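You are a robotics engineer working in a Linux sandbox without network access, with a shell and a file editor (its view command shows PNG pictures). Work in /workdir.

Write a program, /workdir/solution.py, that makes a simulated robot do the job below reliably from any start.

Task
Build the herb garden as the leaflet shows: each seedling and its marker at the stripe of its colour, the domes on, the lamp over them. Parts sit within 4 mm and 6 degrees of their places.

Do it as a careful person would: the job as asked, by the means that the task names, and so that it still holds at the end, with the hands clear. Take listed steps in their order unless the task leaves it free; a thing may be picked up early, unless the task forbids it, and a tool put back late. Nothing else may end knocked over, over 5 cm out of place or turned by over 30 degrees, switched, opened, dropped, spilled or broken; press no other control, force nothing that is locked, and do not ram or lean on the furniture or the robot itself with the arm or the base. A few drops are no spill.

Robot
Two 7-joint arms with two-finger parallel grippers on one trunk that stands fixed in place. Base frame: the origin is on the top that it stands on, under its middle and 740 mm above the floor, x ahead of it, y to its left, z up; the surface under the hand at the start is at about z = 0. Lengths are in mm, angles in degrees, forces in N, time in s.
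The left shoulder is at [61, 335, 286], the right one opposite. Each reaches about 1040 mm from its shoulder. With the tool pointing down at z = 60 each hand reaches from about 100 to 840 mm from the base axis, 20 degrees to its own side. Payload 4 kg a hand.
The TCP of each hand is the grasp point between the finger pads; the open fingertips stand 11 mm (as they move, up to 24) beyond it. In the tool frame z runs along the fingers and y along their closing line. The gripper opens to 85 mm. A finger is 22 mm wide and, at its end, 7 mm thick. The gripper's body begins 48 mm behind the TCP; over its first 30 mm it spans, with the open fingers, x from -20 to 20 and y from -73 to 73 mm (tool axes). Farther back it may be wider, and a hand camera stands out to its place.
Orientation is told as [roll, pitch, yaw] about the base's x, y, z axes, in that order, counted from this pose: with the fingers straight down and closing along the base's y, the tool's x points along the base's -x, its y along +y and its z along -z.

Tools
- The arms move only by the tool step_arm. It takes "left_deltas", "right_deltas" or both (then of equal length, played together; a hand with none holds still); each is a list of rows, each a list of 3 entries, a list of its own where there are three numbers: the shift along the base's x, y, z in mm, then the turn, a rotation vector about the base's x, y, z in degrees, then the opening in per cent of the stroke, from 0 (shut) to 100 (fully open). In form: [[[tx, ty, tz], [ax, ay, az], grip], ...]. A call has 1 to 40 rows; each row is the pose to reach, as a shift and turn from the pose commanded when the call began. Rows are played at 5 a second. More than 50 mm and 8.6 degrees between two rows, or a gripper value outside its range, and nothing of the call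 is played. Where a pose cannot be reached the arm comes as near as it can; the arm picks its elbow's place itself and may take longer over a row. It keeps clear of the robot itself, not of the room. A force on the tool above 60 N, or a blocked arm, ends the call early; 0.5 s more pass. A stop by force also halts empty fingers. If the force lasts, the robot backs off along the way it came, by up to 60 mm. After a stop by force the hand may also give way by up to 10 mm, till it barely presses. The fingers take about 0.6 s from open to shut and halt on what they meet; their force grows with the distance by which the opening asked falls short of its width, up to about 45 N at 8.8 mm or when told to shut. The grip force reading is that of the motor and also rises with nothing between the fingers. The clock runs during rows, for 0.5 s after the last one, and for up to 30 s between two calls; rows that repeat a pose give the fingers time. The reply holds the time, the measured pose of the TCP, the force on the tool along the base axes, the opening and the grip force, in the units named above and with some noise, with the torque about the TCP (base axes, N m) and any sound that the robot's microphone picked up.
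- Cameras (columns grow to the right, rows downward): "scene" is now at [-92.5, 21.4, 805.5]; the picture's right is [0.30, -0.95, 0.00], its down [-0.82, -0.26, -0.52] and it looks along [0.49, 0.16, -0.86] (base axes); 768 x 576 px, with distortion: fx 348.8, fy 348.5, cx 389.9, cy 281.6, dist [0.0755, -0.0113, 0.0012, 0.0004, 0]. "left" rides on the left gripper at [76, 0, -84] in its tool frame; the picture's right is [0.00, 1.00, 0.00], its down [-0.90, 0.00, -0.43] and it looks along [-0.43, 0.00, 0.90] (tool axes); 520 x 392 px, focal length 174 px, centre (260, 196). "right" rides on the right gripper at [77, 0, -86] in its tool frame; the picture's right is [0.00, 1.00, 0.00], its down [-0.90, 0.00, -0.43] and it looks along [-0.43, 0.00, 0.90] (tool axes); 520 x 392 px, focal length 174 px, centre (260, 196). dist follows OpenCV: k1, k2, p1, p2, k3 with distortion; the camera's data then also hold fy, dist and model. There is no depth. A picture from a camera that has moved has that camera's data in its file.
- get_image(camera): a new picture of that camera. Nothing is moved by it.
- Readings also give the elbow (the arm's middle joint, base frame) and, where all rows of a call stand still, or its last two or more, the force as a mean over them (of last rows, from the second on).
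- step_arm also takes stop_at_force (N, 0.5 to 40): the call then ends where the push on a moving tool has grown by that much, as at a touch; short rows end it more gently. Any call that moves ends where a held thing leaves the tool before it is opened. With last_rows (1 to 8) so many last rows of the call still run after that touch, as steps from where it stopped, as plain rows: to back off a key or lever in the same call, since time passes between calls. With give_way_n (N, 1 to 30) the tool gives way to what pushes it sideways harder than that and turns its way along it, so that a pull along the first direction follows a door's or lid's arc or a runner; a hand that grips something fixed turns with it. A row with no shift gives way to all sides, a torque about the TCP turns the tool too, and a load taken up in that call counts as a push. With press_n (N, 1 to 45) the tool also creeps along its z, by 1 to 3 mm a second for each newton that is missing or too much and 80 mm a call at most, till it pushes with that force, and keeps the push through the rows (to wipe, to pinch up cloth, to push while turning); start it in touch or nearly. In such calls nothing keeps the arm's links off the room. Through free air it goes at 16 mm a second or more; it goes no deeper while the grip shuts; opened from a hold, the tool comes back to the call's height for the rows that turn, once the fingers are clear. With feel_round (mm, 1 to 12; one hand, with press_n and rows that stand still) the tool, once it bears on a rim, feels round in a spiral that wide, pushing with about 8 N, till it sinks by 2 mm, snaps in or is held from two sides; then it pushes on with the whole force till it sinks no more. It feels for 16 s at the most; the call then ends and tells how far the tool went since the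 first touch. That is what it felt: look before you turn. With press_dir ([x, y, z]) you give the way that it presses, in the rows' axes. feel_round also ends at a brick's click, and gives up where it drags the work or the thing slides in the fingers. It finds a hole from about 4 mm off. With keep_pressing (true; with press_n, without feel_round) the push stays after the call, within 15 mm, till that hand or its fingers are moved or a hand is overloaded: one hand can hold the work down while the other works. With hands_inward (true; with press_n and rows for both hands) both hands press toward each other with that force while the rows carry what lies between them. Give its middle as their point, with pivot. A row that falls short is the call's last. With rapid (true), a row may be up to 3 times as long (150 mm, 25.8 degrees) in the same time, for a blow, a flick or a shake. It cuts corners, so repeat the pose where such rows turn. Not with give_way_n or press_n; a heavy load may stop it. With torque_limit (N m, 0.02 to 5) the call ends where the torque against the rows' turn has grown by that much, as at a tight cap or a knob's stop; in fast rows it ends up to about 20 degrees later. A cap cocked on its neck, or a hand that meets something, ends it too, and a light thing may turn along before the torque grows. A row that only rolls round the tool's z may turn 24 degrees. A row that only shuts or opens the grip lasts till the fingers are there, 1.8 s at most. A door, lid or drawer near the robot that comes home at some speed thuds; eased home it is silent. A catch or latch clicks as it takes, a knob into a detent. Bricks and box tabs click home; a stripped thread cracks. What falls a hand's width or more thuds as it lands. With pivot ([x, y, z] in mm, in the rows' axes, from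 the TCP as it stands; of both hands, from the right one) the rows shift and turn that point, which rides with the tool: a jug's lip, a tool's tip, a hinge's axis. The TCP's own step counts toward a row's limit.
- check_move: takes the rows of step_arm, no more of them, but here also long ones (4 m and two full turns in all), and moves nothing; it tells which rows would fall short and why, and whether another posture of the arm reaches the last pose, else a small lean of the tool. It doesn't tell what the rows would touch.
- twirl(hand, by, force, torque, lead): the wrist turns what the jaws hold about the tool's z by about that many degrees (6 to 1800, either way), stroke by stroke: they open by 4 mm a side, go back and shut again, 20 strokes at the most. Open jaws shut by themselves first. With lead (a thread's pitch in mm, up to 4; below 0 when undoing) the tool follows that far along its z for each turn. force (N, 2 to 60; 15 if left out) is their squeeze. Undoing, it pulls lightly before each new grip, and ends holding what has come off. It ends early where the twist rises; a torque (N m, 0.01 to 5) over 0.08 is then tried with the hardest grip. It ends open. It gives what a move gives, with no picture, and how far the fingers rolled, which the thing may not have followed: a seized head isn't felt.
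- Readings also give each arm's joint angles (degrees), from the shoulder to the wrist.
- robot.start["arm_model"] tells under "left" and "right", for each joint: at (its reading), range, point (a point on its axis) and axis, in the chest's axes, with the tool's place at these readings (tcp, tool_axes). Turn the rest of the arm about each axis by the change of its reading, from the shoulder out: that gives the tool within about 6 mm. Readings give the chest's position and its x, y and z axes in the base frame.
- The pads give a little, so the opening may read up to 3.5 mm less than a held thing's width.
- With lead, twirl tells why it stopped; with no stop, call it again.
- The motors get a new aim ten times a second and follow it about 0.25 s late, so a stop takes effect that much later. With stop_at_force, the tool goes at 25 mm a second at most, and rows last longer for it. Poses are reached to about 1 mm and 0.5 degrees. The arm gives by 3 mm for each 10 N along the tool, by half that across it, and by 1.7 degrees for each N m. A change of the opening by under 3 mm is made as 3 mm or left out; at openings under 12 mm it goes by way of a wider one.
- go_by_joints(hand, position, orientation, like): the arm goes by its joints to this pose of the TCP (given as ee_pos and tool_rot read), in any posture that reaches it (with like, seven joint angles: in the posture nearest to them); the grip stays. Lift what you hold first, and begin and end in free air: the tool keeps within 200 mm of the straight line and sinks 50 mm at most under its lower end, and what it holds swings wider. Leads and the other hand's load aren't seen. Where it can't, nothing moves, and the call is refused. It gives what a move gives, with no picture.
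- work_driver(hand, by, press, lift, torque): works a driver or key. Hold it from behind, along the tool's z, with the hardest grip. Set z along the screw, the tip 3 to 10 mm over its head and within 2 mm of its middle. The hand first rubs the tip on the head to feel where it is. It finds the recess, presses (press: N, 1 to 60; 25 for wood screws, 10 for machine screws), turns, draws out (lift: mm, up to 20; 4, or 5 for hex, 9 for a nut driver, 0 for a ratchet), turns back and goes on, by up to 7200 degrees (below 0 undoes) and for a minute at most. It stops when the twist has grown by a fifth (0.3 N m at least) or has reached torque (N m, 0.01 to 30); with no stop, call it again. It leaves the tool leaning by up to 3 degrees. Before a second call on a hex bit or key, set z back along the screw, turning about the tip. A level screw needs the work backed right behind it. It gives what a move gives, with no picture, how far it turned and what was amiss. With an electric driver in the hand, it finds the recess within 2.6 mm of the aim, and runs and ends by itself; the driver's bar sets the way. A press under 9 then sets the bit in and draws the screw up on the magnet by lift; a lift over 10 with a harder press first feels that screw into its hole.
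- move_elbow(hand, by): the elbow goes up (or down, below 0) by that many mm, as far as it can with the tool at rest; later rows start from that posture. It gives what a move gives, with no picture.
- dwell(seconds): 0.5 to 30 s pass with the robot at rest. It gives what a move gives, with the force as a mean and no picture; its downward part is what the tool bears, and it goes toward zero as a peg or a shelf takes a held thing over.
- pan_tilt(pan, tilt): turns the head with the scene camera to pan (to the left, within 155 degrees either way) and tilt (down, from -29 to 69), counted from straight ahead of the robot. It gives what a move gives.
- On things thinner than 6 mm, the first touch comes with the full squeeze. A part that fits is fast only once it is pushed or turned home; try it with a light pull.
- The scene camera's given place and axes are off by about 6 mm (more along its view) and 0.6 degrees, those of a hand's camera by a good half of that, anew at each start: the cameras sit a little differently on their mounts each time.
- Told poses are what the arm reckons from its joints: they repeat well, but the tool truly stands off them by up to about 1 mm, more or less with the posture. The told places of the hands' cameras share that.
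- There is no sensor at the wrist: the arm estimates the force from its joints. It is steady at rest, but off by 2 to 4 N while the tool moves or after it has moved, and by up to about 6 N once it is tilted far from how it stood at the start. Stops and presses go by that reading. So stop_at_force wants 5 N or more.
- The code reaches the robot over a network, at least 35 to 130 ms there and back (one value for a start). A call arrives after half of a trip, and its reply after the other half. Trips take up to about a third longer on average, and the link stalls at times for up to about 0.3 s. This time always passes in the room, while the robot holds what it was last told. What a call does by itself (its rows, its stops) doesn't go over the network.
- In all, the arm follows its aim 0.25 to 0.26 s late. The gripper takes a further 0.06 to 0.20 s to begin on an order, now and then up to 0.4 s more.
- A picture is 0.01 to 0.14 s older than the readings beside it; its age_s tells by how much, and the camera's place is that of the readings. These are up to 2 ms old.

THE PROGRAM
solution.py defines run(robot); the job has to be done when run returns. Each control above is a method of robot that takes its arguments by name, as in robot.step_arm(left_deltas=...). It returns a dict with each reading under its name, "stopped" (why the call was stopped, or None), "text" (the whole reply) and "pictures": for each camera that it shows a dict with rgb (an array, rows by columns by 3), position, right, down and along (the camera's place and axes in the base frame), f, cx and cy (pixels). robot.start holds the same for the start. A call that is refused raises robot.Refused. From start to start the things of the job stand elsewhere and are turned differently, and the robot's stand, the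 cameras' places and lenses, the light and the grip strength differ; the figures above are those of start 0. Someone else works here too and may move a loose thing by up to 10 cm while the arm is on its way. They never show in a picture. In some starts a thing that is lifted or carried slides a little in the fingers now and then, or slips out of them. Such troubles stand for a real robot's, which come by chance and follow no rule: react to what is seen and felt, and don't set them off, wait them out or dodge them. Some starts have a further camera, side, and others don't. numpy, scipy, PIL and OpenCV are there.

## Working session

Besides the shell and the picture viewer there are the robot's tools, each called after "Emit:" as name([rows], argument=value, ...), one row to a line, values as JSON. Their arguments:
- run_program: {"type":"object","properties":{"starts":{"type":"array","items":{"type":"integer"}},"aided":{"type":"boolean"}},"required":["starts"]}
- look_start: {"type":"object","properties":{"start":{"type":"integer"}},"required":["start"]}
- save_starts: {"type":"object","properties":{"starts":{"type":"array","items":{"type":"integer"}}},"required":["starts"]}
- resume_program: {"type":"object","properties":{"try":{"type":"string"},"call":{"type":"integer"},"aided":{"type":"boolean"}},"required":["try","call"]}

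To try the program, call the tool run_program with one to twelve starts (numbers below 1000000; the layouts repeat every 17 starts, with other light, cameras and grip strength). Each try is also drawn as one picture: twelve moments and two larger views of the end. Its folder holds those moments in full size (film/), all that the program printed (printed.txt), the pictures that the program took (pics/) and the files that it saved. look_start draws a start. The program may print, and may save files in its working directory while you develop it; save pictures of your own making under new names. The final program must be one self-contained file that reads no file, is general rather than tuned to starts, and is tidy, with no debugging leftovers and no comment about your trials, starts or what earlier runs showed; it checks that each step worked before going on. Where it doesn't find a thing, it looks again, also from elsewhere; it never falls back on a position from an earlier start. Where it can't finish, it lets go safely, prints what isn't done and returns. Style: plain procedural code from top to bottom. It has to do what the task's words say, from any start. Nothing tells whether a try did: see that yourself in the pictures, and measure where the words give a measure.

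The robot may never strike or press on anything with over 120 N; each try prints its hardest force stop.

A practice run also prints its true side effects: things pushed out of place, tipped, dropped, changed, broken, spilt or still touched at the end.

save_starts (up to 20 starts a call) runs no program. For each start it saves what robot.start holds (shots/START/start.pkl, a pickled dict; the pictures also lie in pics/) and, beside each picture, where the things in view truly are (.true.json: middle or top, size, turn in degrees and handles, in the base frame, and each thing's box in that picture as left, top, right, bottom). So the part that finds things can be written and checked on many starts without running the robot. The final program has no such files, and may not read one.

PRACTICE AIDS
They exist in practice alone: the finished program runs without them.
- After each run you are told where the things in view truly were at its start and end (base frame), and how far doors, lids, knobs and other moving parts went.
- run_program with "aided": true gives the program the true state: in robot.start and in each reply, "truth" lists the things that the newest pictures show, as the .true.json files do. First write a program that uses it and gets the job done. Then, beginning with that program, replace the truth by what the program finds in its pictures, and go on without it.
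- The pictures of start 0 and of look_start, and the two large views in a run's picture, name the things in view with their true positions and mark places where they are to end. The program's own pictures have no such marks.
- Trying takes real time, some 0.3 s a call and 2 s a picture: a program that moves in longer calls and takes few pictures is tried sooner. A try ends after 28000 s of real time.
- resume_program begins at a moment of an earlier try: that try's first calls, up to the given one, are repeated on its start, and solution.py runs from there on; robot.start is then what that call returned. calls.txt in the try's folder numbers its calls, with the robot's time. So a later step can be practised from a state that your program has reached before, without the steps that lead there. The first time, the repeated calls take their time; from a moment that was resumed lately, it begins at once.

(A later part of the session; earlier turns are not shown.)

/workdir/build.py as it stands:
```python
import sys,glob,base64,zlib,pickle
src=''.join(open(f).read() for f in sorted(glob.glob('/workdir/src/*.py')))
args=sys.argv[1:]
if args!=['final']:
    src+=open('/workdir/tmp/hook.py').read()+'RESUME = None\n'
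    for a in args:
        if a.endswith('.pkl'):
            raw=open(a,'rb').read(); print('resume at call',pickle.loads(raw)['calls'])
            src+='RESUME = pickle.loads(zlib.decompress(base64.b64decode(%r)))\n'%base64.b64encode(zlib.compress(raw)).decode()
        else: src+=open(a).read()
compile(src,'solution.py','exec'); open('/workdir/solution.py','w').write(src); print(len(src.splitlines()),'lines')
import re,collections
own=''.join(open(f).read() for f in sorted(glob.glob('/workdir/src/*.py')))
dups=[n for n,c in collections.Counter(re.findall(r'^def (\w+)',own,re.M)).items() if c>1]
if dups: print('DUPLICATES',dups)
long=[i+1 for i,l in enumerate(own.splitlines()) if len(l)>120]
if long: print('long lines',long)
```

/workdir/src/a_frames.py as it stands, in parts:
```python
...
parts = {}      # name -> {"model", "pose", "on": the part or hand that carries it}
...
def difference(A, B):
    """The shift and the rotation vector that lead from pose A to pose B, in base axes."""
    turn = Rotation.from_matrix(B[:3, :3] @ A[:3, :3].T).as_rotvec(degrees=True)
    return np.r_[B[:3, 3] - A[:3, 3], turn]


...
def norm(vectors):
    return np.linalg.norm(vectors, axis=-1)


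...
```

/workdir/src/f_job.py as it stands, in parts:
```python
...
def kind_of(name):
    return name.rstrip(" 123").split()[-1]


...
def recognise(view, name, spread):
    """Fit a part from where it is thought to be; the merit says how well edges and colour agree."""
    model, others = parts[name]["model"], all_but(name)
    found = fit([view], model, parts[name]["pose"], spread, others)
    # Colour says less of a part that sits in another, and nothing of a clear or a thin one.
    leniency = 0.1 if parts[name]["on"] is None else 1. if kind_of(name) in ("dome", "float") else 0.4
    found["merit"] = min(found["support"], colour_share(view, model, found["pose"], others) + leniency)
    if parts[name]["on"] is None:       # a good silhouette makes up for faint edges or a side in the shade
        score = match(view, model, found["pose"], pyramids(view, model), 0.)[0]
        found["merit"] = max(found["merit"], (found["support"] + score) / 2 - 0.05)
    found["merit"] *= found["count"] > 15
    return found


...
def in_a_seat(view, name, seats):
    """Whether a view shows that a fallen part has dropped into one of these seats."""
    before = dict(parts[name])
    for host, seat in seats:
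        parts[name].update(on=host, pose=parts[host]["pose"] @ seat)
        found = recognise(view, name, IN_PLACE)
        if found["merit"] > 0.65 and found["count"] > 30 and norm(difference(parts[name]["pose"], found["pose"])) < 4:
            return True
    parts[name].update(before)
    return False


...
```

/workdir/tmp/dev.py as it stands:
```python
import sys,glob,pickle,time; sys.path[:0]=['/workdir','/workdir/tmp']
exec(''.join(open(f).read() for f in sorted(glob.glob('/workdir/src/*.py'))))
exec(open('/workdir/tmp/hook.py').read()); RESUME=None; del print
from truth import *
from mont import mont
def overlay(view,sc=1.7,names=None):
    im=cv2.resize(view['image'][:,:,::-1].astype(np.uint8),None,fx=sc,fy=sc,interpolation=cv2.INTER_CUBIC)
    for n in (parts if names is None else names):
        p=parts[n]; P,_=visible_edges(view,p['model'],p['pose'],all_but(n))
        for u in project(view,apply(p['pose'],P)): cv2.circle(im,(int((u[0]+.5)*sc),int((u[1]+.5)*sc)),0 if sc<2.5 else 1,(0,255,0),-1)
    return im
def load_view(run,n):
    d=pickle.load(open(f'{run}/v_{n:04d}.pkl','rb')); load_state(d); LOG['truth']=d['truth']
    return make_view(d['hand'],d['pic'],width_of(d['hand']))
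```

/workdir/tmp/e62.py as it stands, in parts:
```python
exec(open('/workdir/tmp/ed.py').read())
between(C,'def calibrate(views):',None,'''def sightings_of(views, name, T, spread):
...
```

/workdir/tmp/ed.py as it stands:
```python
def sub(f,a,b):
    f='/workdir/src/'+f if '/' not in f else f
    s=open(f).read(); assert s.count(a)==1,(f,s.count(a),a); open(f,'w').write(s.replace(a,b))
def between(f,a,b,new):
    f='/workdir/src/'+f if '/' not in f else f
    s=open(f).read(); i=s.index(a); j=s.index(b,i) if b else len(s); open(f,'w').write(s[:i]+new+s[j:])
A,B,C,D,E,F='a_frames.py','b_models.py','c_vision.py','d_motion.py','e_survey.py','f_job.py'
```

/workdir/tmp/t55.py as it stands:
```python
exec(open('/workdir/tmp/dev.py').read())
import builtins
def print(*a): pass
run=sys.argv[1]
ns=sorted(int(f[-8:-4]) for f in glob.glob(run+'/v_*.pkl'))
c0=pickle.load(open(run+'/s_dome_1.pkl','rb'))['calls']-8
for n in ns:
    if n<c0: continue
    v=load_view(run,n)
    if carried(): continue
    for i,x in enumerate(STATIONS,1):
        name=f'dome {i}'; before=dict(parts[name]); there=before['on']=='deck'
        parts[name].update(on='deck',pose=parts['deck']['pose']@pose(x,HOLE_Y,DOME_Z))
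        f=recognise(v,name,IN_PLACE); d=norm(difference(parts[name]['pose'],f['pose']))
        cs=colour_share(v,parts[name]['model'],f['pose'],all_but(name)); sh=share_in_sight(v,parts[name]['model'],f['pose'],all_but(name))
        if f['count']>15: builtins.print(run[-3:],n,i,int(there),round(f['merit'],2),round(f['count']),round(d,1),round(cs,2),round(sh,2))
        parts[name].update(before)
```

```bash
cd /workdir; ls -d runs/0[12]*/s_dome_3.pkl | wc -l; ls -d runs/0[12]*/s_dome_3.pkl | sed 's/.s_dome_3.pkl//' | xargs -P 8 -n1 python3 tmp/t55.py > tmp/domes2.txt 2>tmp/err.txt; tail -2 tmp/err.txt; cat tmp/domes.txt tmp/domes2.txt | grep -v "^204" | python3 -c "
import sys,numpy as np,collections
rows=[l.split() for l in sys.stdin]; a=np.array([[float(x) for x in r[1:]] for r in rows]); ids=np.array([r[0] for r in rows])
for t in (0,1):
    m=(a[:,2]==t)&(a[:,4]>30); b=a[m]; print(t,len(b))
    for k,nm in ((3,'merit'),(5,'d'),(6,'colour')): print('  ',nm,np.percentile(b[:,k],[0,1,2,10,50,90,98,99,100]).round(2))
m=(a[:,2]==1)&(a[:,6]<0.8); print(len(a[m]),[(i,*r) for i,r in zip(ids[m].tolist(),a[m].tolist())][:60])
m=(a[:,2]==0)&(a[:,6]>0.5); print(len(a[m]),[(i,*r) for i,r in zip(ids[m].tolist(),a[m].tolist())][:40])
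"
```

```text
41
0 248
   merit [0.1  0.15 0.17 0.24 0.42 0.57 0.69 0.73 0.83]
   d [0.8  1.15 1.29 1.77 2.8  4.9  6.12 6.77 8.6 ]
   colour [0.   0.   0.03 0.13 0.25 0.37 0.42 0.44 0.98]
1 722
   merit [0.48 0.63 0.66 0.74 0.87 0.95 0.99 1.   1.  ]
   d [0.5  0.7  0.9  1.4  2.4  3.5  4.2  4.46 5.4 ]
   colour [0.13 0.84 0.86 0.94 0.98 1.   1.   1.   1.  ]
60 [('203', 413.0, 1.0, 1.0, 0.76, 18.0, 0.5, 0.15, 0.54), ('203', 413.0, 3.0, 1.0, 0.76, 15.0, 1.8, 0.0, 0.34), ('205', 414.0, 1.0, 1.0, 0.8, 20.0, 1.1, 0.26, 0.45), ('205', 414.0, 2.0, 1.0, 0.76, 19.0, 1.5, 0.32, 0.38), ('205', 414.0, 3.0, 1.0, 0.85, 19.0, 1.6, 0.24, 0.39), ('201', 460.0, 1.0, 1.0, 0.61, 16.0, 7.6, 0.0, 0.25), ('202', 380.0, 1.0, 1.0, 0.9, 21.0, 2.7, 0.71, 0.25), ('202', 421.0, 1.0, 1.0, 0.55, 16.0, 6.8, 0.0, 0.25), ('202', 421.0, 2.0, 1.0, 0.36, 18.0, 4.6, 0.0, 0.32), ('202', 421.0, 3.0, 1.0, 0.42, 16.0, 4.0, 0.0, 0.26), ('202', 423.0, 2.0, 1.0, 0.59, 16.0, 3.0, 0.25, 0.32), ('207', 409.0, 2.0, 1.0, 0.43, 16.0, 5.4, 0.2, 0.31), ('207', 411.0, 3.0, 1.0, 0.7, 23.0, 3.3, 0.75, 0.63), ('215', 440.0, 1.0, 1.0, 0.84, 19.0, 0.8, 0.35, 0.38), ('215', 440.0, 2.0, 1.0, 0.92, 19.0, 1.6, 0.5, 0.38), ('215', 440.0, 3.0, 1.0, 0.94, 24.0, 2.4, 0.38, 0.65), ('t41', 368.0, 1.0, 1.0, 0.27, 16.0, 3.5, 0.08, 0.27), ('t41', 368.0, 2.0, 1.0, 0.34, 16.0, 5.1, 0.32, 0.31), ('t48', 349.0, 1.0, 1.0, 0.9, 22.0, 2.4, 0.77, 0.55), ('t48', 349.0, 3.0, 1.0, 0.9, 19.0, 1.7, 0.58, 0.41), ('t52', 311.0, 1.0, 1.0, 1.0, 19.0, 1.8, 0.79, 0.23), ('t53', 357.0, 3.0, 1.0, 0.47, 17.0, 1.7, 0.04, 0.3), ('t53', 359.0, 2.0, 1.0, 0.59, 17.0, 2.7, 0.66, 0.34), ('t57', 352.0, 2.0, 1.0, 0.43, 16.0, 2.5, 0.0, 0.3), ('t57', 352.0, 3.0, 1.0, 0.47, 18.0, 2.9, 0.0, 0.3), ('t57', 354.0, 3.0, 1.0, 0.74, 21.0, 1.3, 0.76, 0.42), ('t57', 358.0, 3.0, 1.0,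 0.82, 75.0, 2.4, 0.76, 1.0), ('t57', 360.0, 1.0, 1.0, 0.79, 21.0, 1.7, 0.77, 0.44), ('t51', 384.0, 2.0, 1.0, 0.86, 17.0, 1.0, 0.5, 0.38), ('t51', 384.0, 3.0, 1.0, 0.68, 22.0, 2.8, 0.25, 0.4), ('t54', 349.0, 2.0, 1.0, 1.0, 29.0, 2.2, 0.62, 0.51), ('t58', 380.0, 1.0, 1.0, 0.44, 16.0, 3.7, 0.05, 0.27), ('t58', 380.0, 3.0, 1.0, 0.63, 18.0, 4.5, 0.07, 0.38), ('t58', 382.0, 1.0, 1.0, 1.0, 17.0, 1.5, 0.69, 0.37), ('t58', 382.0, 2.0, 1.0, 0.89, 16.0, 1.8, 0.71, 0.32), ('t58', 382.0, 3.0, 1.0, 0.99, 24.0, 2.0, 0.61, 0.65), ('t60', 353.0, 1.0, 1.0, 0.68, 19.0, 1.9, 0.0, 0.28), ('t60', 353.0, 2.0, 1.0, 0.71, 15.0, 1.8, 0.07, 0.34), ('t61', 362.0, 1.0, 1.0, 0.96, 15.0, 2.1, 0.17, 0.34), ('t61', 362.0, 2.0, 1.0, 0.91, 15.0, 0.7, 0.52, 0.31), ('120', 444.0, 1.0, 1.0, 0.9, 21.0, 2.7, 0.72, 0.25), ('t65', 433.0, 1.0, 1.0, 0.83, 17.0, 4.1, 0.0, 0.4), ('t65', 433.0, 2.0, 1.0, 0.6, 16.0, 4.3, 0.1, 0.31), ('t65', 433.0, 3.0, 1.0, 0.52, 18.0, 4.4, 0.0, 0.29), ('t65', 435.0, 1.0, 1.0, 0.98, 19.0, 1.4, 0.77, 0.43), ('104', 625.0, 1.0, 1.0, 0.81, 61.0, 2.7, 0.13, 0.85), ('104', 625.0, 2.0, 1.0, 0.87, 72.0, 1.1, 0.53, 0.99), ('128', 514.0, 3.0, 1.0, 0.49, 16.0, 4.8, 0.0, 0.32), ('130', 648.0, 1.0, 1.0, 0.6, 16.0, 4.5, 0.0, 0.27), ('130', 648.0, 3.0, 1.0, 0.77, 19.0, 2.1, 0.31, 0.43), ('140', 469.0, 1.0, 1.0, 1.0, 17.0, 2.8, 0.61, 0.2), ('133', 502.0, 2.0, 1.0, 0.9, 31.0, 2.3, 0.79, 0.37), ('137', 634.0, 3.0, 1.0, 0.5, 16.0, 2.6, 0.0, 0.29), ('136', 550.0, 1.0, 1.0, 0.99, 16.0, 2.6, 0.64, 0.19), ('150', 478.0, 3.0, 1.0, 0.6, 16.0, 4.4, 0.0, 0.26), ('138', 1165.0, 1.0, 1.0, 0.84, 15.0, 1.8, 0.41, 0.49), ('138', 1165.0, 2.0, 1.0, 0.51, 16.0, 3.7, 0.32, 0.32), ('138', 1165.0, 3.0, 1.0, 0.35, 19.0, 4.2, 0.18, 0.32), ('151', 585.0, 1.0, 1.0, 0.8, 32.0, 2.3, 0.72, 0.4), ('151', 627.0, 2.0, 1.0, 0.92,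 19.0, 2.4, 0.77, 0.28)]
1 [('124', 504.0, 3.0, 0.0, 0.83, 60.0, 2.3, 0.98, 1.0)]
```

```bash
cd /workdir; cat > tmp/e63.py <<'E'
exec(open('/workdir/tmp/ed.py').read())
sub(F,'''    # Colour says less of a part that sits in another, and nothing of a clear or a thin one.
    leniency = 0.1 if parts[name]["on"] is None else 1. if kind_of(name) in ("dome", "float") else 0.4
''','''    # Colour says less of a part that sits in another; but by its edges alone, a bare pot could pass for a dome.
    leniency = 0.1 if parts[name]["on"] is None else {"dome": 0.1, "float": 1.}.get(kind_of(name), 0.4)
''')
sub(F,'''norm(difference(parts[name]["pose"], found["pose"])) < 4:''','''norm(difference(parts[name]["pose"], found["pose"])) < 6:''')
E
python3 tmp/e63.py; python3 build.py; cat tmp/dry.py | head -40; time python3 tmp/dry.py $(awk '{print $2}' tmp/layouts.txt) 2>&1 | tail -25
```

```text
2272 lines
# dry run of the planner with perfect motion and no pictures
exec(open('/workdir/tmp/dev.py').read())
import builtins
print=builtins.print
class Mock:
    class Refused(Exception): pass
    def __init__(s): s.t=0; s.rows=0
    def reply(s,**k):
        r=dict(state['reply']); r['stopped']=None; r['t']=s.t
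        for h in HANDS:
            T=k.get(h,state['tool'][h]); r[h+'_ee_pos']=T[:3,3].tolist()
            r[h+'_tool_rot']=Rotation.from_matrix((T@TOLD_DOWN)[:3,:3]).as_euler('xyz',degrees=True).tolist()
            r[h+'_elbow']=posture(h,T)[1].tolist()
            w=state['grip'][h]*STROKE/100
            r[h+'_grip_width']=max(w,s.w.get(h,0)) if w<s.w.get(h,0) else w
        return r
    w={}
    def step_arm(s,**k):
        h='left' if 'left_deltas' in k else 'right'; s.t+=.2*len(k[h+'_deltas'])+.7
        return s.reply(**{h:state['aim'][h]})
    def go_by_joints(s,hand,position,orientation,like):
        return s.reply(**{hand:pose(*position,*orientation[::-1])@TOLD_DOWN})
def dry_setup(f):
    d=pickle.load(open(f,'rb')); load_state(d); state['robot']=Mock(); Mock.w={}; state['tried']=[]
    bare = ndimage.binary_opening(state["bare"].reshape(GRID_SHAPE)[:, :, 0], iterations=2)
    labels, count = ndimage.label(ndimage.binary_dilation(bare, iterations=3))
    state["table"] = table_sides(GRID_CORNER[:2] + CELL * np.argwhere(bare & (labels == 1 + np.argmax(np.bincount(labels.ravel())[1:]))))
    return d
def snapshot(hand): return dict(hand=hand)
def spot(view,name): return True
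def review(*a): pass
def measure_load(v): return True
def sits(*a): return True
def holds(h): return True
def lower_home(hand,host,seat,depth,attempt): slide(hand,over_seat(hand,host,seat,0.)); return True
def in_plain_view(*a): return True
def take_hold(name,hand,grasp,width,gap,f=take_hold):
    Mock.w[hand]=width; return f(name,hand,grasp,width,gap)
def recognise(*a): return dict(merit=0.)
def dry(run,only=None):
    grasp chives marker c4 left [-5, 335, 63, -100, 15, 0] at [3, 0, 55] w4+16 0.0s
    grasp dome 1 c3 left [-42, 608, 41, -26, 0, 0] at [0, 0, 42] w57+16 0.2s
    grasp dome 2 c2 right [31, 342, 41, 64, 0, 0] at [0, 0, 42] w57+16 0.2s
    grasp dome 3 c0 right [7, 424, 41, 60, 0, 0] at [0, 0, 42] w57+16 0.1s
    grasp post c2 left [22, 409, 172, -36, 0, 0] at [0, 0, 166] w14+16 0.0s
    grasp lamp c4 left [-24, 416, 28, 108, 0, 0] at [-32, 0, 27] w32+16 0.5s
  sim 438
runs/022_start50 rest [np.float64(0.0), np.float64(-50.0)]
    grasp float c4 right [36, 580, 85, -135, 0, 0] at [0, 0, 84] w7+16 0.1s
    grasp deck c9 left [-44, 297, 35, -91, -15, 0] at [40, -31, 34] w6+16 0.9s
    grasp pot 1 c6 right [-30, 298, 66, -1, 15, 0] at [2, -1, 66] w47+16 0.1s
    grasp pot 2 c6 right [-18, 567, 64, -92, 0, 0] at [0, 0, 64] w47+16 0.2s
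    grasp pot 3 c6 right [-30, 298, 66, -2, 15, 0] at [1, -1, 66] w47+16 0.1s
    grasp basil seedling c0 right [-33, 336, 72, -5, 0, 0] at [0, 0, 72] w38+16 0.1s
    grasp thyme seedling c4 right [-33, 520, 72, -1, 0, 0] at [0, 0, 72] w38+16 0.1s
    grasp chives seedling c4 right [-8, 472, 74, 0, 15, 0] at [2, -1, 74] w38+16 0.1s
    grasp basil marker c6 right [39, 507, 63, -128, 15, 0] at [3, 0, 55] w4+16 0.0s
    grasp thyme marker c8 right [41, 522, 63, -130, 30, 0] at [7, 0, 55] w4+16 0.0s
    grasp chives marker c11 left [-28, 441, 61, -61, 0, 0] at [0, 0, 53] w4+16 0.0s
    grasp dome 1 c1 right [-26, 471, 41, 58, 0, 0] at [0, 0, 42] w57+16 0.1s
    grasp dome 2 c4 right [-5, 477, 41, -120, 0, 0] at [0, 0, 42] w57+16 0.2s
    grasp dome 3 c10 right [-45, 499, 44, -136, 30, 0] at [-2, 4, 44] w57+16 0.2s
    grasp post c4 left [-15, 402, 172, -74, 0, 0] at [0, 0, 166] w14+16 0.0s
    grasp lamp c2 right [23, 419, 28, 64, 0, 0] at [32, 0, 27] w32+16 0.5s
  sim 435
real	1m48.642s
user	1m54.337s
sys	0m0.108s
```

Emit:
run_program(starts=[211,212,213,214,216,217,221,223,224,226,228,232])

```text
start 211: the program ran to its end; ended at 707 s after 432 calls; force stops 0; side effects: none; picture: runs/031_start211/film.png
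truly, at the start (base frame, mm): herb garden tank middle [251.0, 202.0, 31.0], turned 64.0 degrees; water level float middle [654.0, 472.0, 37.0], turned 0.0 degrees; planting deck middle [206.0, 550.0, 11.0], turned 60.0 degrees; wick pot middle [144.0, -8.0, 26.0], turned 79.0 degrees; basil seedling middle [349.0, -119.0, 40.0], turned 116.0 degrees; basil marker middle [469.0, 461.0, 33.0], turned -94.0 degrees; seedling dome middle [483.0, -26.0, 30.0], turned -70.0 degrees; wick pot middle [115.0, -182.0, 26.0], turned -54.0 degrees; thyme seedling middle [312.0, -239.0, 40.0], turned 41.0 degrees; thyme marker middle [477.0, 565.0, 33.0], turned -94.0 degrees; seedling dome middle [442.0, -117.0, 30.0], turned -109.0 degrees; wick pot middle [213.0, -115.0, 26.0], turned 75.0 degrees; chives seedling middle [358.0, -30.0, 40.0], turned -106.0 degrees; chives marker middle [473.0, 513.0, 33.0], turned -94.0 degrees; seedling dome middle [548.0, -183.0, 30.0], turned 33.0 degrees; lamp post middle [481.0, 615.0, 101.0], turned -94.0 degrees
truly, at the end (base frame, mm): herb garden tank middle [251.0, 201.0, 31.0], turned 64.0 degrees; water level float middle [282.0, 319.0, 45.0], turned -118.0 degrees; planting deck middle [262.0, 195.0, 63.0], turned 64.0 degrees; wick pot middle [251.0, 200.0, 46.0], turned 95.0 degrees; basil seedling middle [216.0, 128.0, 64.0], turned 150.0 degrees; basil marker middle [264.0, 105.0, 61.0], turned -116.0 degrees; seedling dome middle [251.0, 201.0, 91.0], turned -39.0 degrees; wick pot middle [286.0, 273.0, 46.0], turned -105.0 degrees; thyme seedling middle [251.0, 201.0, 64.0], turned 15.0 degrees; thyme marker middle [299.0, 178.0, 61.0], turned -116.0 degrees; seedling dome middle [215.0, 129.0, 91.0], turned -64.0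 degrees; wick pot middle [216.0, 129.0, 46.0], turned 43.0 degrees; chives seedling middle [286.0, 273.0, 64.0], turned -74.0 degrees; chives marker middle [334.0, 249.0, 61.0], turned -116.0 degrees; seedling dome middle [285.0, 274.0, 91.0], turned 91.0 degrees; lamp post middle [197.0, 227.0, 115.0], turned -26.0 degrees
The herb garden is built.
== end t 707 wall 1327

start 212: the program ran to its end; ended at 702 s after 420 calls; force stops 0; side effects: none; picture: runs/031_start212/film.png
truly, at the start (base frame, mm): herb garden tank middle [332.0, 80.0, 31.0], turned -90.0 degrees; water level float middle [334.0, 277.0, 37.0], turned 105.0 degrees; planting deck middle [251.0, 466.0, 11.0], turned -111.0 degrees; wick pot middle [208.0, -352.0, 26.0], turned -67.0 degrees; basil seedling middle [396.0, -285.0, 40.0], turned 37.0 degrees; basil marker middle [408.0, 292.0, 33.0], turned -87.0 degrees; seedling dome middle [397.0, -182.0, 30.0], turned 31.0 degrees; wick pot middle [187.0, -69.0, 26.0], turned 114.0 degrees; thyme seedling middle [440.0, -401.0, 40.0], turned -168.0 degrees; thyme marker middle [402.0, 396.0, 33.0], turned -87.0 degrees; seedling dome middle [499.0, -129.0, 30.0], turned 147.0 degrees; wick pot middle [311.0, -301.0, 26.0], turned -76.0 degrees; chives seedling middle [281.0, -102.0, 40.0], turned -118.0 degrees; chives marker middle [405.0, 344.0, 33.0], turned -87.0 degrees; seedling dome middle [552.0, -261.0, 30.0], turned -95.0 degrees; lamp post middle [399.0, 446.0, 101.0], turned -87.0 degrees
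truly, at the end (base frame, mm): herb garden tank middle [332.0, 80.0, 31.0], turned -90.0 degrees; water level float middle [356.0, -37.0, 45.0], turned 66.0 degrees; planting deck middle [319.0, 81.0, 63.0], turned -90.0 degrees; wick pot middle [331.0, 81.0, 46.0], turned -52.0 degrees; basil seedling middle [331.0, 161.0, 64.0], turned 94.0 degrees; basil marker middle [277.0, 161.0, 61.0], turned -90.0 degrees; seedling dome middle [332.0, 161.0, 91.0], turned 54.0 degrees; wick pot middle [331.0, 1.0, 46.0], turned 134.0 degrees; thyme seedling middle [332.0, 81.0, 64.0], turned -102.0 degrees; thyme marker middle [276.0, 81.0, 61.0], turned -90.0 degrees; seedling dome middle [331.0, 81.0, 91.0], turned -179.0 degrees; wick pot middle [332.0, 162.0, 46.0], turned -122.0 degrees; chives seedling middle [331.0, 1.0, 64.0], turned -109.0 degrees; chives marker middle [277.0, 1.0, 61.0], turned -90.0 degrees; seedling dome middle [331.0, 1.0, 91.0], turned -59.0 degrees; lamp post middle [392.0, 81.0, 115.0], turned 180.0 degrees
deck: it is not between the fingers
The herb garden is built.
== end t 702 wall 1315

start 213: the program ran to its end; ended at 861 s after 514 calls; force stops 0; side effects: none; picture: runs/031_start213/film.png
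truly, at the start (base frame, mm): herb garden tank middle [311.0, -183.0, 31.0], turned -95.0 degrees; water level float middle [558.0, 3.0, 37.0], turned -108.0 degrees; planting deck middle [232.0, 143.0, 11.0], turned 47.0 degrees; wick pot middle [201.0, -395.0, 26.0], turned 159.0 degrees; basil seedling middle [323.0, -514.0, 40.0], turned 120.0 degrees; basil marker middle [453.0, 43.0, 33.0], turned -89.0 degrees; seedling dome middle [522.0, -368.0, 30.0], turned 110.0 degrees; wick pot middle [575.0, -579.0, 26.0], turned -180.0 degrees; thyme seedling middle [347.0, -587.0, 40.0], turned -99.0 degrees; thyme marker middle [452.0, 147.0, 33.0], turned -89.0 degrees; seedling dome middle [443.0, -528.0, 30.0], turned -32.0 degrees; wick pot middle [170.0, -496.0, 26.0], turned 118.0 degrees; chives seedling middle [348.0, -382.0, 40.0], turned -111.0 degrees; chives marker middle [452.0, 95.0, 33.0], turned -89.0 degrees; seedling dome middle [484.0, -647.0, 30.0], turned 85.0 degrees; lamp post middle [451.0, 197.0, 101.0], turned -89.0 degrees
truly, at the end (base frame, mm): herb garden tank middle [311.0, -182.0, 31.0], turned -95.0 degrees; water level float middle [324.0, -303.0, 45.0], turned -125.0 degrees; planting deck middle [298.0, -182.0, 63.0], turned -95.0 degrees; wick pot middle [311.0, -183.0, 46.0], turned -142.0 degrees; basil seedling middle [318.0, -104.0, 64.0], turned -159.0 degrees; basil marker middle [264.0, -98.0, 61.0], turned 85.0 degrees; seedling dome middle [311.0, -183.0, 91.0], turned 145.0 degrees; wick pot middle [317.0, -104.0, 46.0], turned -50.0 degrees; thyme seedling middle [311.0, -183.0, 64.0], turned -26.0 degrees; thyme marker middle [256.0, -178.0, 61.0], turned 85.0 degrees; seedling dome middle [318.0, -104.0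, 91.0], turned 36.0 degrees; wick pot middle [303.0, -263.0, 46.0], turned 160.0 degrees; chives seedling middle [303.0, -263.0, 64.0], turned -81.0 degrees; chives marker middle [250.0, -258.0, 61.0], turned 84.0 degrees; seedling dome middle [304.0, -263.0, 91.0], turned 58.0 degrees; lamp post middle [371.0, -187.0, 115.0], turned -95.0 degrees
pot 1: it is not between the fingers
pot 1: it has slipped out of the fingers
pot 3: it is no longer where it was
The herb garden is built.
== end t 861 wall 1529

start 214: the program ran to its end; ended at 653 s after 398 calls; force stops 0; side effects: none; picture: runs/031_start214/film.png
truly, at the start (base frame, mm): herb garden tank middle [331.0, 173.0, 31.0], turned -94.0 degrees; water level float middle [126.0, 454.0, 37.0], turned -7.0 degrees; planting deck middle [322.0, 487.0, 11.0], turned -98.0 degrees; wick pot middle [141.0, 21.0, 26.0], turned -160.0 degrees; basil seedling middle [388.0, -85.0, 40.0], turned 8.0 degrees; basil marker middle [527.0, 449.0, 33.0], turned -68.0 degrees; seedling dome middle [515.0, -28.0, 30.0], turned -89.0 degrees; wick pot middle [133.0, -127.0, 26.0], turned 176.0 degrees; thyme seedling middle [281.0, -119.0, 40.0], turned 97.0 degrees; thyme marker middle [488.0, 546.0, 33.0], turned -68.0 degrees; seedling dome middle [490.0, -125.0, 30.0], turned -15.0 degrees; wick pot middle [229.0, -219.0, 26.0], turned 108.0 degrees; chives seedling middle [283.0, -31.0, 40.0], turned -77.0 degrees; chives marker middle [507.0, 497.0, 33.0], turned -68.0 degrees; seedling dome middle [353.0, -202.0, 30.0], turned 134.0 degrees; lamp post middle [469.0, 592.0, 101.0], turned -68.0 degrees
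truly, at the end (base frame, mm): herb garden tank middle [331.0, 173.0, 31.0], turned -94.0 degrees; water level float middle [346.0, 54.0, 45.0], turned -27.0 degrees; planting deck middle [318.0, 175.0, 63.0], turned -94.0 degrees; wick pot middle [330.0, 173.0, 46.0], turned -118.0 degrees; basil seedling middle [335.0, 254.0, 64.0], turned 46.0 degrees; basil marker middle [282.0, 257.0, 61.0], turned -94.0 degrees; seedling dome middle [325.0, 95.0, 91.0], turned -67.0 degrees; wick pot middle [324.0, 94.0, 46.0], turned -149.0 degrees; thyme seedling middle [331.0, 173.0, 64.0], turned 126.0 degrees; thyme marker middle [275.0, 177.0, 61.0], turned -94.0 degrees; seedling dome middle [330.0, 174.0, 91.0], turned 18.0 degrees; wick pot middle [336.0, 253.0, 46.0], turned 168.0 degrees; chives seedling middle [324.0, 94.0, 64.0], turned -64.0 degrees; chives marker middle [269.0, 97.0, 61.0], turned -94.0 degrees; seedling dome middle [336.0, 255.0, 91.0], turned 171.0 degrees; lamp post middle [391.0, 168.0, 115.0], turned -94.0 degrees
The herb garden is built.
== end t 652 wall 1235

start 216: the program ran to its end; ended at 667 s after 407 calls; force stops 0; side effects: none; picture: runs/031_start216/film.png
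truly, at the start (base frame, mm): herb garden tank middle [338.0, 203.0, 31.0], turned -85.0 degrees; water level float middle [174.0, 228.0, 37.0], turned 156.0 degrees; planting deck middle [229.0, 565.0, 11.0], turned 22.0 degrees; wick pot middle [106.0, 55.0, 26.0], turned 151.0 degrees; basil seedling middle [275.0, -113.0, 40.0], turned -151.0 degrees; basil marker middle [508.0, 379.0, 33.0], turned -79.0 degrees; seedling dome middle [501.0, 28.0, 30.0], turned -56.0 degrees; wick pot middle [359.0, -271.0, 26.0], turned -92.0 degrees; thyme seedling middle [405.0, -94.0, 40.0], turned 138.0 degrees; thyme marker middle [487.0, 481.0, 33.0], turned -79.0 degrees; seedling dome middle [522.0, -65.0, 30.0], turned 114.0 degrees; wick pot middle [251.0, -270.0, 26.0], turned 22.0 degrees; chives seedling middle [349.0, 8.0, 40.0], turned -107.0 degrees; chives marker middle [498.0, 430.0, 33.0], turned -79.0 degrees; seedling dome middle [532.0, -245.0, 30.0], turned 167.0 degrees; lamp post middle [477.0, 530.0, 101.0], turned -79.0 degrees
truly, at the end (base frame, mm): herb garden tank middle [337.0, 203.0, 31.0], turned -85.0 degrees; water level float middle [371.0, 87.0, 45.0], turned 118.0 degrees; planting deck middle [324.0, 203.0, 63.0], turned -85.0 degrees; wick pot middle [343.0, 124.0, 46.0], turned 126.0 degrees; basil seedling middle [330.0, 283.0, 64.0], turned -92.0 degrees; basil marker middle [276.0, 278.0, 61.0], turned -85.0 degrees; seedling dome middle [337.0, 203.0, 91.0], turned -47.0 degrees; wick pot middle [337.0, 204.0, 46.0], turned -45.0 degrees; thyme seedling middle [336.0, 204.0, 64.0], turned 160.0 degrees; thyme marker middle [283.0, 199.0, 61.0], turned -85.0 degrees; seedling dome middle [331.0, 283.0, 91.0], turned 141.0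 degrees; wick pot middle [330.0, 283.0, 46.0], turned 0.0 degrees; chives seedling middle [343.0, 124.0, 64.0], turned -87.0 degrees; chives marker middle [290.0, 120.0, 61.0], turned -86.0 degrees; seedling dome middle [342.0, 124.0, 91.0], turned -144.0 degrees; lamp post middle [398.0, 208.0, 115.0], turned -85.0 degrees
The herb garden is built.
== end t 667 wall 1244

start 217: the program ran to its end; ended at 669 s after 414 calls; force stops 0; side effects: none; picture: runs/031_start217/film.png
truly, at the start (base frame, mm): herb garden tank middle [296.0, 95.0, 31.0], turned -97.0 degrees; water level float middle [613.0, 478.0, 37.0], turned 8.0 degrees; planting deck middle [296.0, 477.0, 11.0], turned -113.0 degrees; wick pot middle [153.0, -240.0, 26.0], turned 14.0 degrees; basil seedling middle [335.0, -211.0, 40.0], turned 84.0 degrees; basil marker middle [480.0, 292.0, 33.0], turned -84.0 degrees; seedling dome middle [463.0, -121.0, 30.0], turned 73.0 degrees; wick pot middle [313.0, -123.0, 26.0], turned -56.0 degrees; thyme seedling middle [424.0, -265.0, 40.0], turned -67.0 degrees; thyme marker middle [470.0, 395.0, 33.0], turned -84.0 degrees; seedling dome middle [570.0, -249.0, 30.0], turned -82.0 degrees; wick pot middle [518.0, -404.0, 26.0], turned 24.0 degrees; chives seedling middle [489.0, -42.0, 40.0], turned 69.0 degrees; chives marker middle [475.0, 343.0, 33.0], turned -84.0 degrees; seedling dome middle [344.0, -398.0, 30.0], turned -139.0 degrees; lamp post middle [465.0, 445.0, 101.0], turned -84.0 degrees
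truly, at the end (base frame, mm): herb garden tank middle [296.0, 95.0, 31.0], turned -97.0 degrees; water level float middle [307.0, -26.0, 45.0], turned -65.0 degrees; planting deck middle [284.0, 97.0, 63.0], turned -97.0 degrees; wick pot middle [305.0, 175.0, 46.0], turned 11.0 degrees; basil seedling middle [306.0, 176.0, 64.0], turned 126.0 degrees; basil marker middle [252.0, 182.0, 61.0], turned -97.0 degrees; seedling dome middle [305.0, 175.0, 91.0], turned 86.0 degrees; wick pot middle [296.0, 96.0, 46.0], turned -37.0 degrees; thyme seedling middle [295.0, 96.0, 64.0], turned -21.0 degrees; thyme marker middle [242.0, 102.0, 61.0], turned -97.0 degrees; seedling dome middle [296.0, 97.0, 91.0], turned -29.0 degrees; wick pot middle [287.0, 16.0, 46.0], turned 85.0 degrees; chives seedling middle [287.0, 16.0, 64.0], turned 85.0 degrees; chives marker middle [233.0, 22.0, 61.0], turned -97.0 degrees; seedling dome middle [287.0, 17.0, 91.0], turned -70.0 degrees; lamp post middle [356.0, 88.0, 115.0], turned -96.0 degrees
The herb garden is built.
== end t 669 wall 1267

start 221: the program ran to its end; ended at 732 s after 440 calls; force stops 0; side effects: none; picture: runs/031_start221/film.png
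truly, at the start (base frame, mm): herb garden tank middle [329.0, 195.0, 31.0], turned -85.0 degrees; water level float middle [375.0, 372.0, 37.0], turned 75.0 degrees; planting deck middle [162.0, 507.0, 11.0], turned 168.0 degrees; wick pot middle [335.0, -16.0, 26.0], turned -165.0 degrees; basil seedling middle [281.0, -123.0, 40.0], turned -97.0 degrees; basil marker middle [475.0, 458.0, 33.0], turned -99.0 degrees; seedling dome middle [500.0, 11.0, 30.0], turned 72.0 degrees; wick pot middle [154.0, -2.0, 26.0], turned -74.0 degrees; thyme seedling middle [372.0, -147.0, 40.0], turned -106.0 degrees; thyme marker middle [490.0, 561.0, 33.0], turned -99.0 degrees; seedling dome middle [464.0, -124.0, 30.0], turned 57.0 degrees; wick pot middle [310.0, -288.0, 26.0], turned 147.0 degrees; chives seedling middle [405.0, -19.0, 40.0], turned 175.0 degrees; chives marker middle [482.0, 510.0, 33.0], turned -99.0 degrees; seedling dome middle [575.0, -164.0, 30.0], turned 86.0 degrees; lamp post middle [498.0, 611.0, 101.0], turned -99.0 degrees
truly, at the end (base frame, mm): herb garden tank middle [329.0, 195.0, 31.0], turned -85.0 degrees; water level float middle [364.0, 81.0, 45.0], turned 33.0 degrees; planting deck middle [316.0, 195.0, 63.0], turned -85.0 degrees; wick pot middle [336.0, 115.0, 46.0], turned -133.0 degrees; basil seedling middle [321.0, 276.0, 64.0], turned -45.0 degrees; basil marker middle [267.0, 270.0, 61.0], turned -84.0 degrees; seedling dome middle [329.0, 195.0, 91.0], turned 81.0 degrees; wick pot middle [320.0, 275.0, 46.0], turned -10.0 degrees; thyme seedling middle [329.0, 195.0, 64.0], turned -73.0 degrees; thyme marker middle [274.0, 190.0, 61.0], turned -85.0 degrees; seedling dome middle [320.0, 275.0, 91.0], turned 95.0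 degrees; wick pot middle [328.0, 196.0, 46.0], turned 99.0 degrees; chives seedling middle [336.0, 116.0, 64.0], turned 180.0 degrees; chives marker middle [282.0, 110.0, 61.0], turned -85.0 degrees; seedling dome middle [335.0, 116.0, 91.0], turned 126.0 degrees; lamp post middle [389.0, 201.0, 115.0], turned -175.0 degrees
The herb garden is built.
== end t 732 wall 1407

start 223: the program ran to its end; ended at 783 s after 465 calls; force stops 0; side effects: none; picture: runs/031_start223/film.png
truly, at the start (base frame, mm): herb garden tank middle [190.0, 157.0, 31.0], turned 169.0 degrees; water level float middle [313.0, 22.0, 37.0], turned -166.0 degrees; planting deck middle [144.0, 460.0, 11.0], turned 6.0 degrees; wick pot middle [202.0, -428.0, 26.0], turned -103.0 degrees; basil seedling middle [353.0, -194.0, 40.0], turned -103.0 degrees; basil marker middle [494.0, 345.0, 33.0], turned -118.0 degrees; seedling dome middle [365.0, -100.0, 30.0], turned -72.0 degrees; wick pot middle [216.0, -86.0, 26.0], turned 147.0 degrees; thyme seedling middle [194.0, -211.0, 40.0], turned -118.0 degrees; thyme marker middle [543.0, 436.0, 33.0], turned -118.0 degrees; seedling dome middle [551.0, -216.0, 30.0], turned -108.0 degrees; wick pot middle [516.0, -415.0, 26.0], turned 127.0 degrees; chives seedling middle [119.0, -2.0, 40.0], turned 159.0 degrees; chives marker middle [518.0, 390.0, 33.0], turned -118.0 degrees; seedling dome middle [425.0, -313.0, 30.0], turned 169.0 degrees; lamp post middle [567.0, 480.0, 101.0], turned -118.0 degrees
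truly, at the end (base frame, mm): herb garden tank middle [191.0, 157.0, 31.0], turned 168.0 degrees; planting deck middle [194.0, 170.0, 63.0], turned 168.0 degrees; wick pot middle [113.0, 175.0, 46.0], turned -105.0 degrees; basil seedling middle [272.0, 143.0, 64.0], turned -62.0 degrees; basil marker middle [282.0, 194.0, 61.0], turned -12.0 degrees; seedling dome middle [114.0, 175.0, 91.0], turned -20.0 degrees; wick pot middle [271.0, 143.0, 46.0], turned 180.0 degrees; thyme seedling middle [192.0, 159.0, 64.0], turned 173.0 degrees; thyme marker middle [204.0, 210.0, 61.0], turned -12.0 degrees; seedling dome middle [271.0, 143.0, 91.0], turned -52.0 degrees; wick pot middle [192.0, 158.0, 46.0], turned -138.0 degrees; chives seedling middle [113.0, 175.0, 64.0], turned 163.0 degrees; chives marker middle [125.0, 227.0, 61.0], turned -12.0 degrees; seedling dome middle [192.0, 159.0, 91.0], turned -124.0 degrees; lamp post middle [179.0, 98.0, 115.0], turned 168.0 degrees; grow lamp head middle [186.0, 133.0, 200.0], turned 168.0 degrees
The herb garden is built.
== end t 783 wall 1491

start 224: the program ran to its end; ended at 1524 s after 835 calls; force stops 0; side effects: none; picture: runs/031_start224/film.png
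truly, at the start (base frame, mm): herb garden tank middle [300.0, -220.0, 31.0], turned 67.0 degrees; water level float middle [480.0, -36.0, 37.0], turned -169.0 degrees; planting deck middle [240.0, 153.0, 11.0], turned -34.0 degrees; wick pot middle [212.0, -454.0, 26.0], turned 44.0 degrees; basil seedling middle [305.0, -490.0, 40.0], turned -180.0 degrees; basil marker middle [446.0, 44.0, 33.0], turned -104.0 degrees; seedling dome middle [480.0, -407.0, 30.0], turned 62.0 degrees; wick pot middle [251.0, -575.0, 26.0], turned -155.0 degrees; thyme seedling middle [390.0, -583.0, 40.0], turned 53.0 degrees; thyme marker middle [471.0, 145.0, 33.0], turned -104.0 degrees; seedling dome middle [536.0, -552.0, 30.0], turned 32.0 degrees; wick pot middle [275.0, -707.0, 26.0], turned 101.0 degrees; chives seedling middle [317.0, -429.0, 40.0], turned -16.0 degrees; chives marker middle [459.0, 95.0, 33.0], turned -104.0 degrees; seedling dome middle [519.0, -715.0, 30.0], turned -163.0 degrees; lamp post middle [484.0, 194.0, 101.0], turned -104.0 degrees
truly, at the end (base frame, mm): herb garden tank middle [300.0, -220.0, 31.0], turned 67.0 degrees; water level float middle [324.0, -102.0, 45.0], turned -168.0 degrees; planting deck middle [312.0, -226.0, 63.0], turned 67.0 degrees; wick pot middle [270.0, -295.0, 46.0], turned 106.0 degrees; basil seedling middle [305.0, -490.0, 40.0], turned -180.0 degrees; basil marker middle [446.0, 44.0, 33.0], turned -104.0 degrees; seedling dome middle [480.0, -407.0, 30.0], turned 62.0 degrees; wick pot middle [251.0, -575.0, 26.0], turned -155.0 degrees; thyme seedling middle [390.0, -583.0, 40.0], turned 53.0 degrees; thyme marker middle [471.0, 145.0, 33.0], turned -104.0 degrees; seedling dome middle [536.0, -552.0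, 30.0], turned 32.0 degrees; wick pot middle [275.0, -707.0, 26.0], turned 101.0 degrees; chives seedling middle [317.0, -429.0, 40.0], turned -16.0 degrees; chives marker middle [459.0, 95.0, 33.0], turned -104.0 degrees; seedling dome middle [519.0, -715.0, 30.0], turned -163.0 degrees; lamp post middle [484.0, 194.0, 101.0], turned -104.0 degrees
pot 1: it is not between the fingers
pot 2: it is no longer where it was
pot 2: the pot 2 is nowhere to be seen
pot 2: the pot 2 is nowhere to be seen
pot 2: the pot 2 is nowhere to be seen
pot 2: the pot 2 is nowhere to be seen
pot 2: the pot 2 is nowhere to be seen
pot 2: the pot 2 is nowhere to be seen
pot 2: the pot 2 is nowhere to be seen
pot 2: the pot 2 is nowhere to be seen
pot 2: the pot 2 is nowhere to be seen
The herb garden is not finished: not done: pot 2, pot 3, basil seedling, thyme seedling, chives seedling, basil marker, thyme marker, chives marker, dome 1, dome 2, dome 3, post, lamp
== end t 1524 wall 2095

start 226: the program ran to its end; ended at 690 s after 418 calls; force stops 0; side effects: none; picture: runs/031_start226/film.png
truly, at the start (base frame, mm): herb garden tank middle [237.0, -30.0, 31.0], turned -82.0 degrees; water level float middle [-13.0, 177.0, 37.0], turned -41.0 degrees; planting deck middle [198.0, 281.0, 11.0], turned -92.0 degrees; wick pot middle [360.0, -471.0, 26.0], turned -127.0 degrees; basil seedling middle [211.0, -227.0, 40.0], turned -107.0 degrees; basil marker middle [313.0, 238.0, 33.0], turned -94.0 degrees; seedling dome middle [356.0, -232.0, 30.0], turned 110.0 degrees; wick pot middle [23.0, -427.0, 26.0], turned 83.0 degrees; thyme seedling middle [259.0, -378.0, 40.0], turned 79.0 degrees; thyme marker middle [321.0, 342.0, 33.0], turned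 -94.0 degrees; seedling dome middle [348.0, -330.0, 30.0], turned -95.0 degrees; wick pot middle [50.0, -204.0, 26.0], turned -77.0 degrees; chives seedling middle [231.0, -310.0, 40.0], turned -53.0 degrees; chives marker middle [317.0, 290.0, 33.0], turned -94.0 degrees; seedling dome middle [472.0, -373.0, 30.0], turned 19.0 degrees; lamp post middle [324.0, 392.0, 101.0], turned -94.0 degrees
truly, at the end (base frame, mm): herb garden tank middle [237.0, -30.0, 31.0], turned -82.0 degrees; water level float middle [278.0, -143.0, 45.0], turned -72.0 degrees; planting deck middle [224.0, -31.0, 63.0], turned -82.0 degrees; wick pot middle [225.0, 50.0, 46.0], turned -37.0 degrees; basil seedling middle [224.0, 50.0, 64.0], turned -98.0 degrees; basil marker middle [171.0, 42.0, 61.0], turned -82.0 degrees; seedling dome middle [225.0, 50.0, 91.0], turned 160.0 degrees; wick pot middle [247.0, -109.0, 46.0], turned 120.0 degrees; thyme seedling middle [237.0, -29.0, 64.0], turned 116.0 degrees; thyme marker middle [182.0, -36.0, 61.0], turned -82.0 degrees; seedling dome middle [247.0, -109.0, 91.0], turned -47.0 degrees; wick pot middle [236.0, -29.0, 46.0], turned -142.0 degrees; chives seedling middle [247.0, -109.0, 64.0], turned -47.0 degrees; chives marker middle [194.0, -117.0, 61.0], turned -82.0 degrees; seedling dome middle [237.0, -29.0, 91.0], turned 84.0 degrees; lamp post middle [297.0, -22.0, 115.0], turned -172.0 degrees
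The herb garden is built.
== end t 690 wall 1303

start 228: the program ran to its end; ended at 712 s after 437 calls; force stops 0; side effects: none; picture: runs/031_start228/film.png
truly, at the start (base frame, mm): herb garden tank middle [251.0, 202.0, 31.0], turned 64.0 degrees; water level float middle [654.0, 472.0, 37.0], turned 0.0 degrees; planting deck middle [206.0, 550.0, 11.0], turned 60.0 degrees; wick pot middle [144.0, -8.0, 26.0], turned 79.0 degrees; basil seedling middle [349.0, -119.0, 40.0], turned 116.0 degrees; basil marker middle [469.0, 461.0, 33.0], turned -94.0 degrees; seedling dome middle [483.0, -26.0, 30.0], turned -70.0 degrees; wick pot middle [115.0, -182.0, 26.0], turned -54.0 degrees; thyme seedling middle [312.0, -239.0, 40.0], turned 41.0 degrees; thyme marker middle [477.0, 565.0, 33.0], turned -94.0 degrees; seedling dome middle [442.0, -117.0, 30.0], turned -109.0 degrees; wick pot middle [213.0, -115.0, 26.0], turned 75.0 degrees; chives seedling middle [358.0, -30.0, 40.0], turned -106.0 degrees; chives marker middle [473.0, 513.0, 33.0], turned -94.0 degrees; seedling dome middle [548.0, -183.0, 30.0], turned 33.0 degrees; lamp post middle [481.0, 615.0, 101.0], turned -94.0 degrees
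truly, at the end (base frame, mm): herb garden tank middle [251.0, 201.0, 31.0], turned 64.0 degrees; water level float middle [282.0, 317.0, 45.0], turned -121.0 degrees; planting deck middle [262.0, 196.0, 63.0], turned 64.0 degrees; wick pot middle [217.0, 129.0, 46.0], turned 74.0 degrees; basil seedling middle [216.0, 128.0, 64.0], turned 155.0 degrees; basil marker middle [266.0, 106.0, 61.0], turned -116.0 degrees; seedling dome middle [251.0, 201.0, 91.0], turned -40.0 degrees; thyme seedling middle [251.0, 200.0, 64.0], turned 23.0 degrees; thyme marker middle [300.0, 178.0, 61.0], turned -116.0 degrees; seedling dome middle [217.0, 129.0, 91.0], turned -59.0 degrees; wick pot middle [251.0, 201.0, 46.0], turned 5.0 degrees; chives seedling middle [285.0, 273.0, 64.0], turned -89.0 degrees; chives marker middle [334.0, 249.0, 61.0], turned -116.0 degrees; seedling dome middle [286.0, 273.0, 91.0], turned 79.0 degrees; lamp post middle [197.0, 228.0, 115.0], turned -26.0 degrees; grow lamp head middle [228.0, 212.0, 200.0], turned 64.0 degrees
The herb garden is built.
== end t 712 wall 1352

start 232: the program ran to its end; ended at 1334 s after 642 calls; force stops 0; side effects: none; picture: runs/031_start232/film.png
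truly, at the start (base frame, mm): herb garden tank middle [223.0, 226.0, 31.0], turned -95.0 degrees; water level float middle [441.0, 357.0, 37.0], turned -112.0 degrees; planting deck middle [103.0, 483.0, 11.0], turned 176.0 degrees; wick pot middle [95.0, 6.0, 26.0], turned -21.0 degrees; basil seedling middle [266.0, -82.0, 40.0], turned 1.0 degrees; basil marker middle [392.0, 499.0, 33.0], turned -89.0 degrees; seedling dome middle [478.0, 14.0, 30.0], turned -6.0 degrees; wick pot middle [60.0, -131.0, 26.0], turned -111.0 degrees; thyme seedling middle [298.0, -272.0, 40.0], turned 135.0 degrees; thyme marker middle [390.0, 603.0, 33.0], turned -89.0 degrees; seedling dome middle [358.0, -153.0, 30.0], turned 42.0 degrees; wick pot middle [180.0, -146.0, 26.0], turned 135.0 degrees; chives seedling middle [387.0, -37.0, 40.0], turned 117.0 degrees; chives marker middle [391.0, 551.0, 33.0], turned -89.0 degrees; seedling dome middle [470.0, -153.0, 30.0], turned -26.0 degrees; lamp post middle [390.0, 653.0, 101.0], turned -89.0 degrees
truly, at the end (base frame, mm): herb garden tank middle [223.0, 226.0, 31.0], turned -95.0 degrees; water level float middle [236.0, 107.0, 45.0], turned -169.0 degrees; planting deck middle [210.0, 228.0, 63.0], turned -95.0 degrees; wick pot middle [215.0, 148.0, 46.0], turned -37.0 degrees; basil seedling middle [230.0, 308.0, 64.0], turned 20.0 degrees; basil marker middle [175.0, 313.0, 61.0], turned 86.0 degrees; seedling dome middle [215.0, 149.0, 91.0], turned 24.0 degrees; wick pot middle [223.0, 226.0, 46.0], turned -138.0 degrees; thyme seedling middle [223.0, 225.0, 64.0], turned 103.0 degrees; thyme marker middle [168.0, 232.0, 61.0], turned -96.0 degrees; seedling dome middle [227.0, 308.0, 91.0], turned 93.0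 degrees; wick pot middle [229.0, 308.0, 46.0], turned 114.0 degrees; chives seedling middle [215.0, 147.0, 64.0], turned 143.0 degrees; chives marker middle [160.0, 153.0, 61.0], turned -96.0 degrees; seedling dome middle [222.0, 225.0, 91.0], turned 15.0 degrees; lamp post middle [318.0, 179.0, 7.0], turned -14.0 degrees
dome 3: no free way for the left hand
dome 3: no free way for the left hand
dome 3: no free way for the left hand
dome 3: no free way for the left hand
dome 3: no free way for the left hand
dome 3: no free way for the left hand
dome 3: no free way for the left hand
dome 3: no free way for the left hand
dome 3: no free way for the left hand
dome 3: no free way for the left hand
The herb garden is not finished: not in place: dome 3
== end t 1334 wall 2625
```

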